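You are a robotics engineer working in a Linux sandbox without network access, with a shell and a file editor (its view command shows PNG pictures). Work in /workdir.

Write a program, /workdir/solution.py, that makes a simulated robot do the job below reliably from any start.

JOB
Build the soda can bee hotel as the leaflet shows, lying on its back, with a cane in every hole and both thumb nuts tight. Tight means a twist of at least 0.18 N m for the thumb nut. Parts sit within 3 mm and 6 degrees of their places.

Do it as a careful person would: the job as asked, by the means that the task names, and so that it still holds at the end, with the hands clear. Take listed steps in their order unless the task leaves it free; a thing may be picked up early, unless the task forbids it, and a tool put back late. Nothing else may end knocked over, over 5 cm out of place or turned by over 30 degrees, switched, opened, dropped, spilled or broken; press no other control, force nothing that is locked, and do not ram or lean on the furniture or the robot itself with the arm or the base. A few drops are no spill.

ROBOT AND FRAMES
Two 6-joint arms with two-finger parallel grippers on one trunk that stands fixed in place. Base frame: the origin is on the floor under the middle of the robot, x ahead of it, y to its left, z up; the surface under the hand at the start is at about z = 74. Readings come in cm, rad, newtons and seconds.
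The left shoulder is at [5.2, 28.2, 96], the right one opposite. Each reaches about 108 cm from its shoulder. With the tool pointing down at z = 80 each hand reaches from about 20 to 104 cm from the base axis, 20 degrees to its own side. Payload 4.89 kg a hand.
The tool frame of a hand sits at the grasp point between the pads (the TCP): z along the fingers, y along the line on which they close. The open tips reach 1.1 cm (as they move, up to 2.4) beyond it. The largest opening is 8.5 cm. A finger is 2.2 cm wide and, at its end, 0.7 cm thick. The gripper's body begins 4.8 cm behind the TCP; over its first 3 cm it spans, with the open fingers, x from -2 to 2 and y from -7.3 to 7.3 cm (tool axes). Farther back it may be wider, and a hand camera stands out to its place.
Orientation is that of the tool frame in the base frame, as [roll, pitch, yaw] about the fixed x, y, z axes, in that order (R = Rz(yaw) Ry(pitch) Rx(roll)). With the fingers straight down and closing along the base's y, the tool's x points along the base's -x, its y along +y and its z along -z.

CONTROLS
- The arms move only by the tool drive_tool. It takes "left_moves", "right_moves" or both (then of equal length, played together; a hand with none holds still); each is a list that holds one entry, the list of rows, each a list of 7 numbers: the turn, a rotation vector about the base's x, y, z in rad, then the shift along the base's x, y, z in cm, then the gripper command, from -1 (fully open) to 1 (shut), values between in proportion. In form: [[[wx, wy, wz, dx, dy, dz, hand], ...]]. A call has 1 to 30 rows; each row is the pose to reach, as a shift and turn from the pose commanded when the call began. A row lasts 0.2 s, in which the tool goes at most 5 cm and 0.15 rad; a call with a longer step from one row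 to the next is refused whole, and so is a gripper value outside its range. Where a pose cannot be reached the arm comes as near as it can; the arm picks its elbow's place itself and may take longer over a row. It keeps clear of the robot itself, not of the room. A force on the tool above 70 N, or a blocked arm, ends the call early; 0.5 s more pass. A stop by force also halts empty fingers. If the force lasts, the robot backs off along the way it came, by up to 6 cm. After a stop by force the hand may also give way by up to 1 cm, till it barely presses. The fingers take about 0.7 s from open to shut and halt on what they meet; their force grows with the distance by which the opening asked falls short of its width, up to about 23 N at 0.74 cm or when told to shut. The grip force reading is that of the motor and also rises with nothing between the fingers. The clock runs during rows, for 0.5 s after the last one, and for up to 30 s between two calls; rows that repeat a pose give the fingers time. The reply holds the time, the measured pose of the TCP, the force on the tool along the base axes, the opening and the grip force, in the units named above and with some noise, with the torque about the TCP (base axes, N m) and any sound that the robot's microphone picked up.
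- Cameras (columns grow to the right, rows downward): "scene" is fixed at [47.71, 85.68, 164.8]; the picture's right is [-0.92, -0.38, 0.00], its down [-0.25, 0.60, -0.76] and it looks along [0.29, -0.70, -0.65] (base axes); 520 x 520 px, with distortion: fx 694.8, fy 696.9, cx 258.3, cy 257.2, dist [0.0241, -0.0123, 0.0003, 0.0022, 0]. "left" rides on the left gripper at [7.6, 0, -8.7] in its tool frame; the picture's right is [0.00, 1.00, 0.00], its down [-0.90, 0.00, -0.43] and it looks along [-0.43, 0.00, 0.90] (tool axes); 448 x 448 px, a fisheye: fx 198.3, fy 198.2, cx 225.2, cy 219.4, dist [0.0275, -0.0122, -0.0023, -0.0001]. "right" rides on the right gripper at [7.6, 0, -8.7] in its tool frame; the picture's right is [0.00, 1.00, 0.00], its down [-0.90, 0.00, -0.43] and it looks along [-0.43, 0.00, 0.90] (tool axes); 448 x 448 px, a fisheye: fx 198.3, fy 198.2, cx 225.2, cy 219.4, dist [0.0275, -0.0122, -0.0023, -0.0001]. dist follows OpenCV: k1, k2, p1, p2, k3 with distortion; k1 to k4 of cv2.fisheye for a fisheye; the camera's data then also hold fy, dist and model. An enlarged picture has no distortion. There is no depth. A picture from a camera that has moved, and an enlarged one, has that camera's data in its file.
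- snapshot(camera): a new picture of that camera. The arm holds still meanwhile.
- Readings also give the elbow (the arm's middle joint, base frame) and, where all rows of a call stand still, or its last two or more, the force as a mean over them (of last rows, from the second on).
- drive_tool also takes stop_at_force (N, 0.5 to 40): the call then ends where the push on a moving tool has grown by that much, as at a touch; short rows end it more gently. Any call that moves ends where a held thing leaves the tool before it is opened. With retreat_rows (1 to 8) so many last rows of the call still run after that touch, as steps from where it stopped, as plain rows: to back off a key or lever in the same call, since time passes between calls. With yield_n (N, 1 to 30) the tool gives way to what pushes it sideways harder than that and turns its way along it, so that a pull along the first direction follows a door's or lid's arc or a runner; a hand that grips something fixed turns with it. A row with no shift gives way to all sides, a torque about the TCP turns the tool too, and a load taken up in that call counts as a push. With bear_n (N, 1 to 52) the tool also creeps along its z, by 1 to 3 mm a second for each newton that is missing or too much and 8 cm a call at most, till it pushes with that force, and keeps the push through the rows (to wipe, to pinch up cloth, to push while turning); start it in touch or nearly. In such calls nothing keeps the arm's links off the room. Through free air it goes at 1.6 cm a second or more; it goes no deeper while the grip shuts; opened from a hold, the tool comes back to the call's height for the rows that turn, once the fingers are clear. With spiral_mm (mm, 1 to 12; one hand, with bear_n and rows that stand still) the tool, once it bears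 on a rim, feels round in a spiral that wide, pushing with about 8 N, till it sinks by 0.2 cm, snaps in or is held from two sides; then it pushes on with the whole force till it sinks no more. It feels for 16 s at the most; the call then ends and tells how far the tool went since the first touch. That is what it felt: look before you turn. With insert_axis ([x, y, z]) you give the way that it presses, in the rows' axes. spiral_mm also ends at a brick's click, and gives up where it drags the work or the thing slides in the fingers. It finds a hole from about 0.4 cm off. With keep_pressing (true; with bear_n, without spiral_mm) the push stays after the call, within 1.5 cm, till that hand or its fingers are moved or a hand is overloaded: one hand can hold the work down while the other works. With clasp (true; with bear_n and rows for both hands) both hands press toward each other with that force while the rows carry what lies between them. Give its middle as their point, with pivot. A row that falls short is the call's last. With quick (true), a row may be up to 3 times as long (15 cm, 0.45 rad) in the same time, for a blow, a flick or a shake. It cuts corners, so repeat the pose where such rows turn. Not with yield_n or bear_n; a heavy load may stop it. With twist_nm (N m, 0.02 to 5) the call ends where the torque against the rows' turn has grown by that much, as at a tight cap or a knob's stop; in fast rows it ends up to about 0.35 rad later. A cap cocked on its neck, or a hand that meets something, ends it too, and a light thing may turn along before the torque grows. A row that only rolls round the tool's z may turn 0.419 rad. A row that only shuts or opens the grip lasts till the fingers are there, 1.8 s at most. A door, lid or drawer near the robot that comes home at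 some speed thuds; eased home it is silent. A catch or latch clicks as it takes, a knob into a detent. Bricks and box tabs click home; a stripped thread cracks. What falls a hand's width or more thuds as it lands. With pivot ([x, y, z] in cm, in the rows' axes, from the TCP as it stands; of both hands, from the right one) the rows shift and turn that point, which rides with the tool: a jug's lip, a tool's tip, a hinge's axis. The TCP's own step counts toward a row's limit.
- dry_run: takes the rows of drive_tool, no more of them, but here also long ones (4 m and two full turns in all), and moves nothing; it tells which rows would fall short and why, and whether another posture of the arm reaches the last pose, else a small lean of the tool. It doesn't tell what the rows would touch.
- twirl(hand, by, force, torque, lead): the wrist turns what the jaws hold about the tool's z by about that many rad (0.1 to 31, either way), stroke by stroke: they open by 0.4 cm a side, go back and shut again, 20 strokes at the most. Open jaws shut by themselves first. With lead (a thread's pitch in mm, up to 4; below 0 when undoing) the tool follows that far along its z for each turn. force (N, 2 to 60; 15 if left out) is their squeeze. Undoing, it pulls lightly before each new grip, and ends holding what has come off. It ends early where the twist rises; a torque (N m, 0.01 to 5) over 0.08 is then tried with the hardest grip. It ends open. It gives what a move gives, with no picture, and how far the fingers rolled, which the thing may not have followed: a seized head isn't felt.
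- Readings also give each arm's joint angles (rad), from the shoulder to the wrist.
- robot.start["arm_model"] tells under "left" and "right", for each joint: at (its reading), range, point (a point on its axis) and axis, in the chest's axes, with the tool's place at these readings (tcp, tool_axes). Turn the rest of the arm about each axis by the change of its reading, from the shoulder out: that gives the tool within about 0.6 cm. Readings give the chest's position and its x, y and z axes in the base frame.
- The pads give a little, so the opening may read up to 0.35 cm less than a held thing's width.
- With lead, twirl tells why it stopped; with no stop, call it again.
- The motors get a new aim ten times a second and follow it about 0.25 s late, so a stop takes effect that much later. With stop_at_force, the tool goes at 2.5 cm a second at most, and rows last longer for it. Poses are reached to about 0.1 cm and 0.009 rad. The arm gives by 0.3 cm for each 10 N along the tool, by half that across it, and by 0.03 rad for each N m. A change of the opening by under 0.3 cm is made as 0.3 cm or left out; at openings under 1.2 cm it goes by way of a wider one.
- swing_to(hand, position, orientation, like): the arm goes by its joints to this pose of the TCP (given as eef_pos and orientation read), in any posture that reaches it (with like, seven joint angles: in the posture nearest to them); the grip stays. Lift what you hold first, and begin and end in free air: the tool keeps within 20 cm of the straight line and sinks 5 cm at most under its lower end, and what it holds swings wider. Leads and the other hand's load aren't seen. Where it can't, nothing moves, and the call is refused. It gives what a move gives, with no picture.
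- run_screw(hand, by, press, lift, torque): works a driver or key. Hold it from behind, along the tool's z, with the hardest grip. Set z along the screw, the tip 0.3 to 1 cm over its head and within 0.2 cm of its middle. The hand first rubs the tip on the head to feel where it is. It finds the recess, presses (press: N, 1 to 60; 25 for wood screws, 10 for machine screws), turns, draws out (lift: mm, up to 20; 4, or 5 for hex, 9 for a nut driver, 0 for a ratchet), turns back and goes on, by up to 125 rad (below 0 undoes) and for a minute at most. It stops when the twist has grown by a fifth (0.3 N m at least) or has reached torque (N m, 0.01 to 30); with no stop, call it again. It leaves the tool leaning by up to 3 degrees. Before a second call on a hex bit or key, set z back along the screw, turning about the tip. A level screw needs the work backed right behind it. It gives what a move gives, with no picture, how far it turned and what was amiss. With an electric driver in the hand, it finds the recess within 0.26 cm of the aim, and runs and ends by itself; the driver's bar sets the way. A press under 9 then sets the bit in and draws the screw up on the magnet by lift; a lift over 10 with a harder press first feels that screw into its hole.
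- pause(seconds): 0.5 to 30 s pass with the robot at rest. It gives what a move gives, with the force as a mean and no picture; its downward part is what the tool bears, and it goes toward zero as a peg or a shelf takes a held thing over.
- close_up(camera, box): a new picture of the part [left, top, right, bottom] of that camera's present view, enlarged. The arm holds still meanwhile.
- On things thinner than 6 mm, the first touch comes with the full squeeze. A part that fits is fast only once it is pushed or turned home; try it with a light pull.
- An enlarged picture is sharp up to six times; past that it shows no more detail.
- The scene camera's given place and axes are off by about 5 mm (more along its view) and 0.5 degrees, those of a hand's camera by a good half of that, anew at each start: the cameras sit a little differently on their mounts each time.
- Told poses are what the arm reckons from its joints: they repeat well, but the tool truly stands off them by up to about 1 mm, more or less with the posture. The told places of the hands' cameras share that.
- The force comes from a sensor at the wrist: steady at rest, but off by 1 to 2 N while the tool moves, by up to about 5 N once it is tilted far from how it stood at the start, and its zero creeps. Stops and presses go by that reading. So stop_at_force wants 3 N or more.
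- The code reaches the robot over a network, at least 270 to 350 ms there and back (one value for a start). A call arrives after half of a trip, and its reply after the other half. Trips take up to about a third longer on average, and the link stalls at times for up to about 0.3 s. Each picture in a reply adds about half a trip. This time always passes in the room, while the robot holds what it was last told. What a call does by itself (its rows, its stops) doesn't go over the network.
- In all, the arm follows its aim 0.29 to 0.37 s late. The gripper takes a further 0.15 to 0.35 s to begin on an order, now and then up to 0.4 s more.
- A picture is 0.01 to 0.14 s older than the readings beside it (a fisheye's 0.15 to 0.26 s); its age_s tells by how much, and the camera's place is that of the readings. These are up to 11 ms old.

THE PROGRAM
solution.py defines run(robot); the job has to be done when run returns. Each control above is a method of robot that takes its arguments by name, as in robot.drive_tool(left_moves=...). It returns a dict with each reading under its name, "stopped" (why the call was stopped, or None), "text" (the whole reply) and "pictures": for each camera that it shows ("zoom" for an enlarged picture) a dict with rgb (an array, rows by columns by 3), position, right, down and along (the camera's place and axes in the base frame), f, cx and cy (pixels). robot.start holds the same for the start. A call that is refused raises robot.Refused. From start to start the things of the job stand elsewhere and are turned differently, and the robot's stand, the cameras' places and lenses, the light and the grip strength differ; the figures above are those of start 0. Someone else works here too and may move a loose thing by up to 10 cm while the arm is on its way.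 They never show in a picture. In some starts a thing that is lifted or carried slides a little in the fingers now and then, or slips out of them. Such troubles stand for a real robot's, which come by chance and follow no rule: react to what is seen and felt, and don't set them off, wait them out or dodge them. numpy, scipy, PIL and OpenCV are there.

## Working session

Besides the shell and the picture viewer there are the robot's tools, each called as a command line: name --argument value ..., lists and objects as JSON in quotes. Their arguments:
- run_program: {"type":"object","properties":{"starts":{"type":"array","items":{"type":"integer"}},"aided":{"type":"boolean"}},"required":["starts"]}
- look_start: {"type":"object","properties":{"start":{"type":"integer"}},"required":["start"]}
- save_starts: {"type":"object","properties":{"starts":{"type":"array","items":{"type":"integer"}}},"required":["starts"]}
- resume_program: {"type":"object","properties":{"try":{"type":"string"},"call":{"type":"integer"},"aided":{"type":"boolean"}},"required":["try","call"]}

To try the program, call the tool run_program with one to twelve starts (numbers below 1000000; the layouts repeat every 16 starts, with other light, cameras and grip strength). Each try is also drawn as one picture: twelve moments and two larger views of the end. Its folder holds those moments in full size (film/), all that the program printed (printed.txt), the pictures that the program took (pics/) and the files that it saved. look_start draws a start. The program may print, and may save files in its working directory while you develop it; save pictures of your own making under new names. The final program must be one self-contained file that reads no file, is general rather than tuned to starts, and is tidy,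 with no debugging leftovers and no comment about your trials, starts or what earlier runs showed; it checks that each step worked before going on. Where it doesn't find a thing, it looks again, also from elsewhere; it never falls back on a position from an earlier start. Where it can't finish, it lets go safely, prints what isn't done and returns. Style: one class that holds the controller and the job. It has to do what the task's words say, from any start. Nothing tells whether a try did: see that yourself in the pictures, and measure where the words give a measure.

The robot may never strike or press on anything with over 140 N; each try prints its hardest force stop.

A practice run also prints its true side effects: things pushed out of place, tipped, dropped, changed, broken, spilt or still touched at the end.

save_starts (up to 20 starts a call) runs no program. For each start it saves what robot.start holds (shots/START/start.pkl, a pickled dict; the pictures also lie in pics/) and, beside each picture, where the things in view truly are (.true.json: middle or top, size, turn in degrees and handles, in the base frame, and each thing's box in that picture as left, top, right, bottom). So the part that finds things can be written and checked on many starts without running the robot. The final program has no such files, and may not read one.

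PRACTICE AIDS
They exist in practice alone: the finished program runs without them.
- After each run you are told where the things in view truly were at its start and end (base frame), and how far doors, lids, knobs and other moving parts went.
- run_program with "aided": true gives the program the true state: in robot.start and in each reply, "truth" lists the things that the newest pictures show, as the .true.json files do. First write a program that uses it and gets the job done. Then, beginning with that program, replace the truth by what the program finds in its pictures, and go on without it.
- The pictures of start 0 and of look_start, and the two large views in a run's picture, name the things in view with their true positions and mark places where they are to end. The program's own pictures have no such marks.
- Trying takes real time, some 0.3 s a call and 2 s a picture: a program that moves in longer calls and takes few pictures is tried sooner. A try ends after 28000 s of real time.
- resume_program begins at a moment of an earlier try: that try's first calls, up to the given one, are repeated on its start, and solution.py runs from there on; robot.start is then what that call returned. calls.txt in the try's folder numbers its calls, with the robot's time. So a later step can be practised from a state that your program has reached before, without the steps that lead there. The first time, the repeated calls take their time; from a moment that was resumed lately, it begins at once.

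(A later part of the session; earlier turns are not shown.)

View /tmp/m.png

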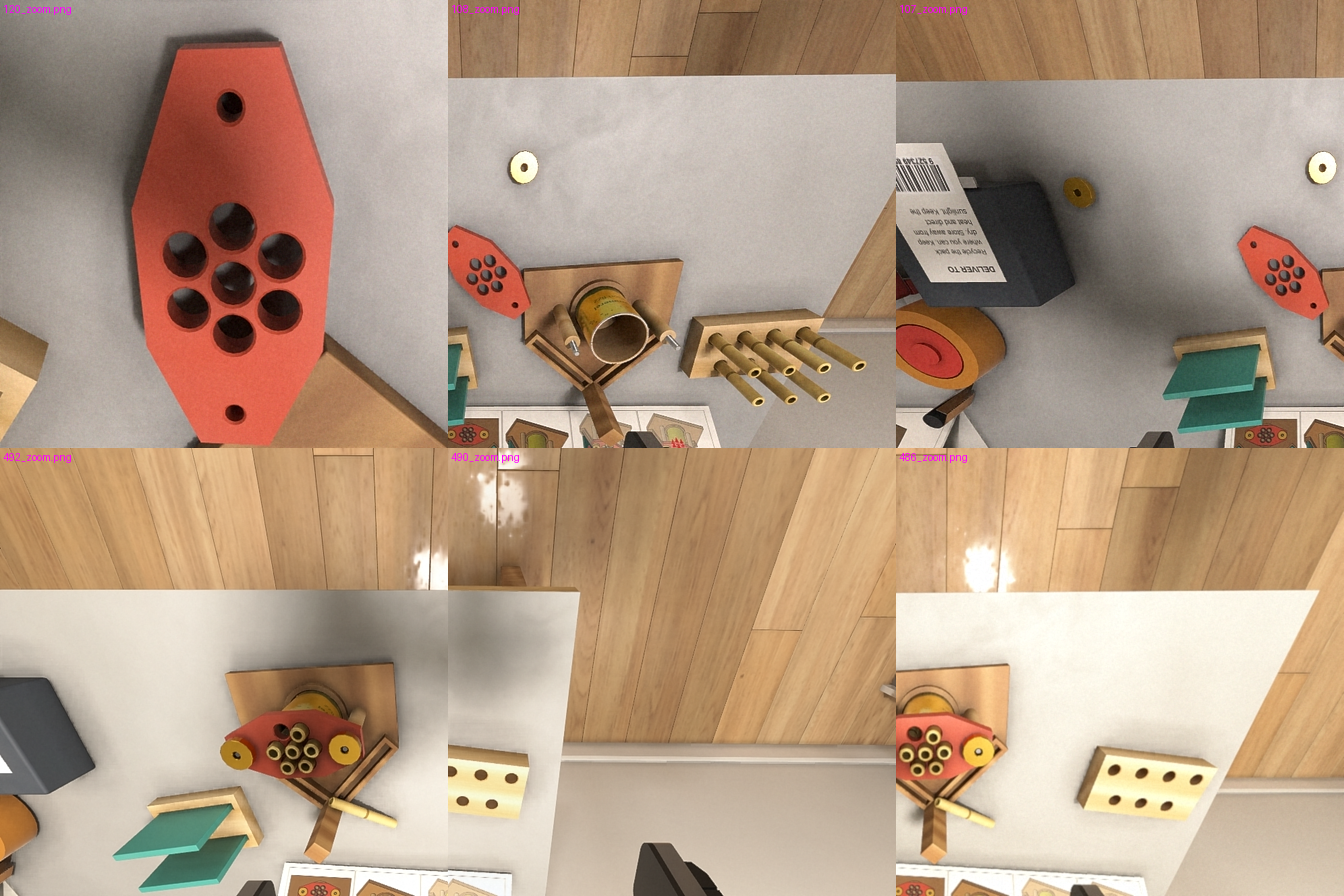

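```bash
cd /workdir; wc -l src/*.py dev/hook.py; cat src/1_shapes.py
```

```text
  282 src/1_shapes.py
  146 src/2_arm.py
  319 src/3_eyes.py
  489 src/4_job.py
   95 dev/hook.py
 1331 total
"""Builds the soda can bee hotel: can sleeve, face plate, two thumb nuts, seven canes, two roof boards.

Lengths are in cm and poses are 4 x 4 matrices. Things are found by their colours, measured by laying
the edges of their models over close-ups of the hand cameras, and set in place under a force guard.
"""
from types import SimpleNamespace

import cv2
import numpy as np
from numpy.linalg import inv, norm
from scipy.spatial import ConvexHull
from scipy.spatial.transform import Rotation

HANDS = ("right", "left")
TABLE = 74.0
TRAVEL = TABLE + 14.0                      # hand and load travel above this height
DOWN = np.diag([-1.0, 1.0, -1.0])          # the tool's axes with the fingers down
NOWHERE = np.array([[1, 0, 0, 0], [0, 1, 0, 0], [0, 0, 1, -TABLE], [0, 0, 0, 1]])    # the pose of a lost thing
ROLL_LIMIT = 2.9                           # of the last joint, either way
SEEN = 0.55                                # share of a model's edges that a picture has to show
STUD_X, HOLE_PITCH, RIDGE_Y = 4.778, 1.711, 11.45
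FLOOR_Z, CAN_FLOOR_Z, PLATE_Z, NUT_Z, RIDGE_Z = 1.5, 1.9, 10.0, 11.2, 12.3
CANE_LENGTH, ROOF_HEIGHT, THREAD_PITCH = 10.4, 10.8, 0.1
NUT_TORQUE = 0.3
ROOF_START = (0.05, 0.08, -0.35, -0.15)    # how a roof board leans and is shifted as it meets its slot
STROKE = 12 * np.pi / 7                    # twelve of a thumb nut's fourteen flats


def rot(vector):
    return Rotation.from_rotvec(vector).as_matrix()


def rotvec(matrix):
    return Rotation.from_matrix(matrix).as_rotvec()


def frame(position=(0, 0, 0), axes=np.eye(3)):
    position, axes = np.asarray(position, float), np.asarray(axes)
    pose = np.zeros(np.broadcast_shapes(position.shape[:-1], axes.shape[:-2]) + (4, 4))
    pose[..., :3, :3], pose[..., :3, 3], pose[..., 3, 3] = axes, position, 1
    return pose


def flat(x=0.0, y=0.0, z=0.0, yaw=0.0):
    return frame((x, y, z), rot([0, 0, yaw]))


def twist(vector):
    return frame(vector[..., :3], rot(vector[..., 3:]))


def spins(count):
    return np.array([flat(yaw=2 * np.pi * k / count) for k in range(count)])


def hand_pose(position, yaw=0.0, lean=0.0):
    """A tool pose: yaw runs from the camera to the fingers, which lean away from the camera."""
    return frame(position, rot([0, 0, yaw]) @ rot([0, -lean, 0]) @ DOWN)


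def carry(pose, points):
    points = np.asarray(points, float)
    shift = pose[..., :3, 3] if points.ndim == 1 else pose[..., None, :3, 3]
    return points @ np.swapaxes(pose[..., :3, :3], -1, -2) + shift


def wrap(angle):
    return (angle + np.pi) % (2 * np.pi) - np.pi


def yaw_of(pose):
    return np.arctan2(pose[1, 0], pose[0, 0])


def ramp(value, low, high):
    return np.clip((value - low) / (high - low), 0, 1)


def segment(start, end, count):
    """Samples of a straight edge, each a point and a tangent."""
    start, end = np.asarray(start, float), np.asarray(end, float)
    share = 0.05 + 0.9 * (np.arange(count) + 0.5) / count
    return np.c_[start + share[:, None] * (end - start), np.tile((end - start) / norm(end - start), (count, 1))]


def outline(corners, z, spacing=0.7, closed=True, least=4):
    corners = np.asarray(corners, float)
    pairs = list(zip(corners, np.roll(corners, -1, 0)))[:None if closed else -1]
    return np.vstack([segment((*a, z), (*b, z), max(least, int(norm(b - a) / spacing))) for a, b in pairs])


def uprights(corners, low, high, count):
    return np.vstack([segment((*corner, low), (*corner, high), count) for corner in corners])


def circle(x, y, z, radius, count):
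    angle = np.arange(count) * 2 * np.pi / count
    cos, sin = np.cos(angle), np.sin(angle)
    return np.c_[x + radius * cos, y + radius * sin, np.full(count, z), -sin, cos, np.zeros(count)]


def flanks(rod, eye):
    """The two lines that bound an upright rod as seen from the eye."""
    x, y, radius, low, high, count = rod
    away = eye[:2] - (x, y)
    angles = np.arctan2(away[1], away[0]) + np.array([-1, 1]) * np.arccos(min(1, radius / norm(away)))
    return uprights(np.c_[x + radius * np.cos(angles), y + radius * np.sin(angles)], low, high, count)


def disc(x, y, radius, count=14):
    return circle(x, y, 0, radius, count)[:, :2]


def oblong(half_x, half_y):
    return np.array([(-half_x, -half_y), (half_x, -half_y), (half_x, half_y), (-half_x, half_y)])


def prism(corners, low, high):
    """A convex solid as sixteen planes (n, d), with n . p <= d inside."""
    corners = np.asarray(corners, float)
    side = np.roll(corners, -1, 0) - corners
    normal = np.c_[side[:, 1], -side[:, 0]] / norm(side, axis=1)[:, None]
    normal *= np.sign(((corners - corners.mean(0)) * normal).sum(1))[:, None]
    walls = np.c_[normal, np.zeros(len(normal)), (normal * corners).sum(1)]
    return np.resize(np.vstack([walls, [0, 0, 1, high], [0, 0, -1, -low]]), (16, 4))


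def carry_solids(pose, solids):
    normal = solids[..., :3] @ pose[:3, :3].T
    return np.concatenate([normal, (solids[..., 3] + normal @ pose[:3, 3])[..., None]], -1)


def outside(points, solids):
    """How far each point lies outside the nearest of the solids."""
    return np.min([(points @ solid[:, :3].T - solid[:, 3]).max(-1) for solid in solids], 0)


def hidden(points, eye, solids):
    slope = np.tensordot(eye - points, solids[..., :3], (1, 2))
    room = solids[..., 3] - 0.03 - np.tensordot(points, solids[..., :3], (1, 2))
    share = room / np.where(abs(slope) < 1e-9, 1e-9, slope)
    enter = np.where(slope <= -1e-9, share, 0).max(2).clip(0)
    leave = np.where(slope > -1e-9, share, 1).min(2).clip(None, 1)
    return (enter < leave).any(1)


def patch(corners, z, spacing, near, far=-np.inf):
    """Grid points at height z that lie between far and near outside a convex outline."""
    steps = np.arange(-16, 16.01, spacing)
    points = np.stack(np.meshgrid(steps, steps, [z]), -1).reshape(-1, 3)
    gap = outside(points, [prism(corners, -99, 99)])
    return points[(gap <= near) & (gap > far)]


def axis_points(x, y, heights):
    return np.array([(x, y, z) for z in heights], float)


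def model(edges, solids, colours, rods=(), turns=1, around=None):
    edges = np.vstack(edges)
    points = np.vstack([edges[:, :3], *colours.values()]
                       + [circle(x, y, z, radius, 6)[:, :3] for x, y, radius, low, high, _ in rods
                          for z in np.linspace(low, high, 4)])
    return SimpleNamespace(edges=edges, solids=np.array(solids), colours=colours, rods=rods, turns=turns,
                           around=around, points=points, middle=(points.min(0) + points.max(0)) / 2)


def slope_point(side, along, inward):
    """A place on the back board, measured from its apex along a roof slope and in from it."""
    return np.array([side * (along - inward), -(along + inward)]) * np.sqrt(0.5) + (0, 13.0)


PENTAGON = np.array([(-9.07, -4.98), (9.07, -4.98), (9.07, 3.92), (0, 12.99), (-9.07, 3.92)])
OCTAGON = np.array([(6.1, 1.3), (2.2, 3), (-2.2, 3), (-6.1, 1.3), (-6.1, -1.3), (-2.2, -3), (2.2, -3), (6.1, -1.3)])
HOLES = np.vstack([[0, 0], disc(0, 0, HOLE_PITCH, 6)])
HOLDER_HOLES = [(x, -1.95) for x in (-5.25, -1.75, 1.75, 5.25)] + [(x, 1.95) for x in (-3.5, 0, 3.5)]


def roof_lean(side, along, across, to_eave, outward):
    """A roof board's pose in its seat when it leans along and across its slot, and is shifted, so that the
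    outer corner at the eave is its lowest point."""
    corner = np.array([5.0 * side, 0.4, 0])
    return frame(corner + (to_eave * side, outward, 0), rot([-across, along * side, 0])) @ frame(-corner)


def board_model():
    """The back board: its origin is under the ring's middle and its y points to the ridge post."""
    ridge = disc(0, RIDGE_Y, 1.46, 4)
    edges = [outline(PENTAGON[[4, 0, 1, 2]], 1.42, closed=False), outline(PENTAGON, 0.04, 1.2),
             outline(ridge, 12.22, 0.35), uprights(ridge, 3.3, 12.2, 10),
             circle(0, 0, 2.31, 2.95, 36), circle(0, 0, 2.31, 3.6, 36)]
    solids, rods = [prism(PENTAGON, 0, 1.42), prism(ridge, 0, 12.22)], []
    for side in (-1, 1):
        rail = [slope_point(side, *at) for at in ((2.1, 0.015), (12.92, 0.015), (12.92, 2.13), (2.1, 2.13))]
        slot = [slope_point(side, *at) for at in ((2.29, 0.65), (12.33, 0.65), (12.33, 1.51), (2.29, 1.51))]
        x = side * STUD_X
        edges += [outline(rail, 2.79, closed=False), outline(slot, 2.79),
                  circle(x, 0, PLATE_Z, 0.785, 18), circle(x, 0, 12.33, 0.2, 10)]
        solids += [prism(rail, 0, 2.79), prism(disc(x, 0, 0.785), 0, PLATE_Z), prism(disc(x, 0, 0.2), 0, 12.33)]
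        rods += [(x, 0, 0.785, 3.5, 9.7, 8), (x, 0, 0.29, 10.3, 12.1, 5)]
    colours = {"warm": patch(PENTAGON, 1.5, 2.0, -0.5), "colour": axis_points(0, RIDGE_Y, (7, 9, 11))}
    return model(edges, solids, colours, rods, around=patch(PENTAGON, 0, 1.0, 1.4, 0.7))


def block_model(half_x, half_y, height, colour, turns):
    corners = oblong(half_x, half_y)
    return model([outline(corners, height), outline(corners, 0.04, 1.2)], [prism(corners, 0, height)],
                 {colour: patch(corners, height, 0.8, -0.2, -1.2)}, (), turns, patch(corners, 0, 1.0, 1.5, 0.5))


MODELS = {
    "back board": board_model(),
    "cane holder": block_model(7.0, 3.8, 3.0, "warm", 1),
    "roof rack": block_model(6.0, 4.2, 2.4, "colour", 2),
    "can sleeve": model(
        [circle(0, 0, 8.5, 2.9, 44), circle(0, 0, 8.5, 2.69, 44), circle(0, 0, 0.1, 2.85, 30)],
        [prism(disc(0, 0, 2.85), 0, 8.5)],
        {"colour": np.vstack([circle(0, 0, z, 2.3, 10)[:, :3] for z in (1, 8)]),
         "yellow": circle(0, 0, 3, 2.6, 12)[:, :3]},
        [(0, 0, 2.89, 0.6, 8.0, 16)], 24, np.vstack([circle(0, 0, z, 3.7, 16)[:, :3] for z in (0, 8)])),
    "face plate": model(
        [outline(OCTAGON, 1.2, 0.4), outline(OCTAGON, 0.04, 1.0)]
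        + [circle(x, y, 1.17, 0.7, 14) for x, y in HOLES] + [circle(x, 0, 1.17, 0.36, 10) for x in (-STUD_X, STUD_X)],
        [prism(OCTAGON, 0, 1.2)],
        {"red": patch(OCTAGON, 1.2, 0.8, -0.2, -0.9)}, (), 2, patch(OCTAGON, 0, 0.8, 1.3, 0.6)),
    "thumb nut": model(
        [circle(0, 0, 1.38, 1.36, 42), circle(0, 0, 1.4, 0.38, 20), circle(0, 0, 0.4, 1.36, 28)],
        [prism(disc(0, 0, 1.36), 0.4, 1.38)],
        {"yellow": circle(0, 0, 1.2, 0.9, 10)[:, :3]}, (), 28, circle(0, 0, 0.6, 2.2, 16)[:, :3]),
    "cane": model(
        [circle(0, 0, CANE_LENGTH, 0.39, 18), circle(0, 0, CANE_LENGTH - 0.1, 0.648, 20), circle(0, 0, 0.1, 0.64, 20)],
        [prism(disc(0, 0, 0.648), 0, CANE_LENGTH)],
        {"colour": axis_points(0, 0, (5.5, 7.5, 9.5))}, [(0, 0, 0.648, 0.2, CANE_LENGTH - 0.2, 20)], 24),
    "roof board": model(
        [outline(oblong(4.97, 0.385), z, 0.55, least=8) for z in (0.02, ROOF_HEIGHT - 0.02)]
        + [uprights(oblong(4.97, 0.385), 0, ROOF_HEIGHT, 18)],
        [prism(oblong(4.97, 0.385), 0.02, ROOF_HEIGHT - 0.02)],
        {"teal": np.vstack([axis_points(x, 0, (3.5, 7, 10)) for x in (-4.4, -1.5, 1.5, 4.4)])}, (), 2),
}


def tip_reach(gap):
    """How far the finger tips reach beyond the TCP at an opening."""
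    return np.sqrt(5.7 ** 2 - (gap / 2 - 0.6) ** 2) - 3.2


def gripper_solids(gap):
    """Fingers, links, palm and wrist in the tool's frame; the last solid is the camera."""
    half, tip = gap / 2, tip_reach(gap)
    finger = np.array([(half, tip), (half + 0.75, tip), (half + 1.45, tip - 3.8), (half, tip - 3.8)])
    links = np.array([(0.6, -7.7), (half + 0.1, tip - 4.0), (half + 1.45, tip - 3.6), (half + 3.3, tip - 4.9),
                      (max(6.9, half + 3.3), -7.5), (6.9, -14), (0.6, -14)])
    sideways = frame(axes=[[0, 0, 1], [1, 0, 0], [0, 1, 0]])
    solids = [carry_solids(sideways, prism(corners * (side, 1), -width, width))
              for side in (-1, 1) for corners, width in ((finger, 1.13), (links, 2.0))]
    return np.array(solids + [prism(oblong(2.0, 3.2), -9, -5.5), prism(disc(0, 0, 3.9), -30, -7.6),
                              prism(oblong(4.0, 2.2) + (6.8, 0), -20, -7.4)])


def handling(width, opening, tips, turns, lean, reach=0, entry=0.0, hover=0.0, hold=0.0, squeeze=1.2, play=0.025,
             short=0.2, places=((0, 0),), yaw=0.0):
    """How a part is taken and set in. tips is the height of the finger tips on it and reach how far from an arm
    its seat may be. Above that seat it is lined up to within play at hover, meets the rim at entry and is let go
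    at hold, or by short above that."""
    inset = tip_reach(width) - 0.6
    leans = np.arange(-lean if turns == 2 else 0, lean + 0.01, 0.1)
    grasps = np.array([[hand_pose((x, y, tips + 0.6 * np.cos(tilt) + 1.13 * abs(np.sin(tilt))), yaw + angle, tilt)
                        @ flat(z=-inset) for angle in np.arange(turns) * 2 * np.pi / turns]
                       for tilt in leans for x, y in places])
    return SimpleNamespace(width=width, opening=opening, closed=max(0.0, width - squeeze), inset=inset, reach=reach,
                           entry=entry, hover=max(hover, entry + 0.3), hold=hold, play=play, short=short,
                           grasps=grasps, leans=np.repeat(leans, len(places)))


HANDLING = {
    "back board": handling(2.06, 5.0, 8.2, 4, 0.6, places=[(0, RIDGE_Y)], yaw=np.pi / 4),
    "can sleeve": handling(5.8, 8.0, 6.1, 24, 0.5, reach=94, entry=0.85, squeeze=0.35, short=0.4),
    "face plate": handling(6.0, 8.0, 0.2, 2, 0.4, reach=91, entry=2.35, short=0.4),
    "thumb nut": handling(2.7, 4.6, 0.45, 24, 0.0, reach=87, entry=1.15, short=0.8),
    "cane": handling(1.3, 2.6, 8.7, 24, 0.5, reach=90, entry=9.3, hover=10.7, hold=1.95, play=0.05, short=0.6),
    "roof board": handling(0.8, 2.6, 7.2, 2, 0.5, reach=87, entry=1.3, hover=2.1, play=0.04, short=0.6),
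}
```

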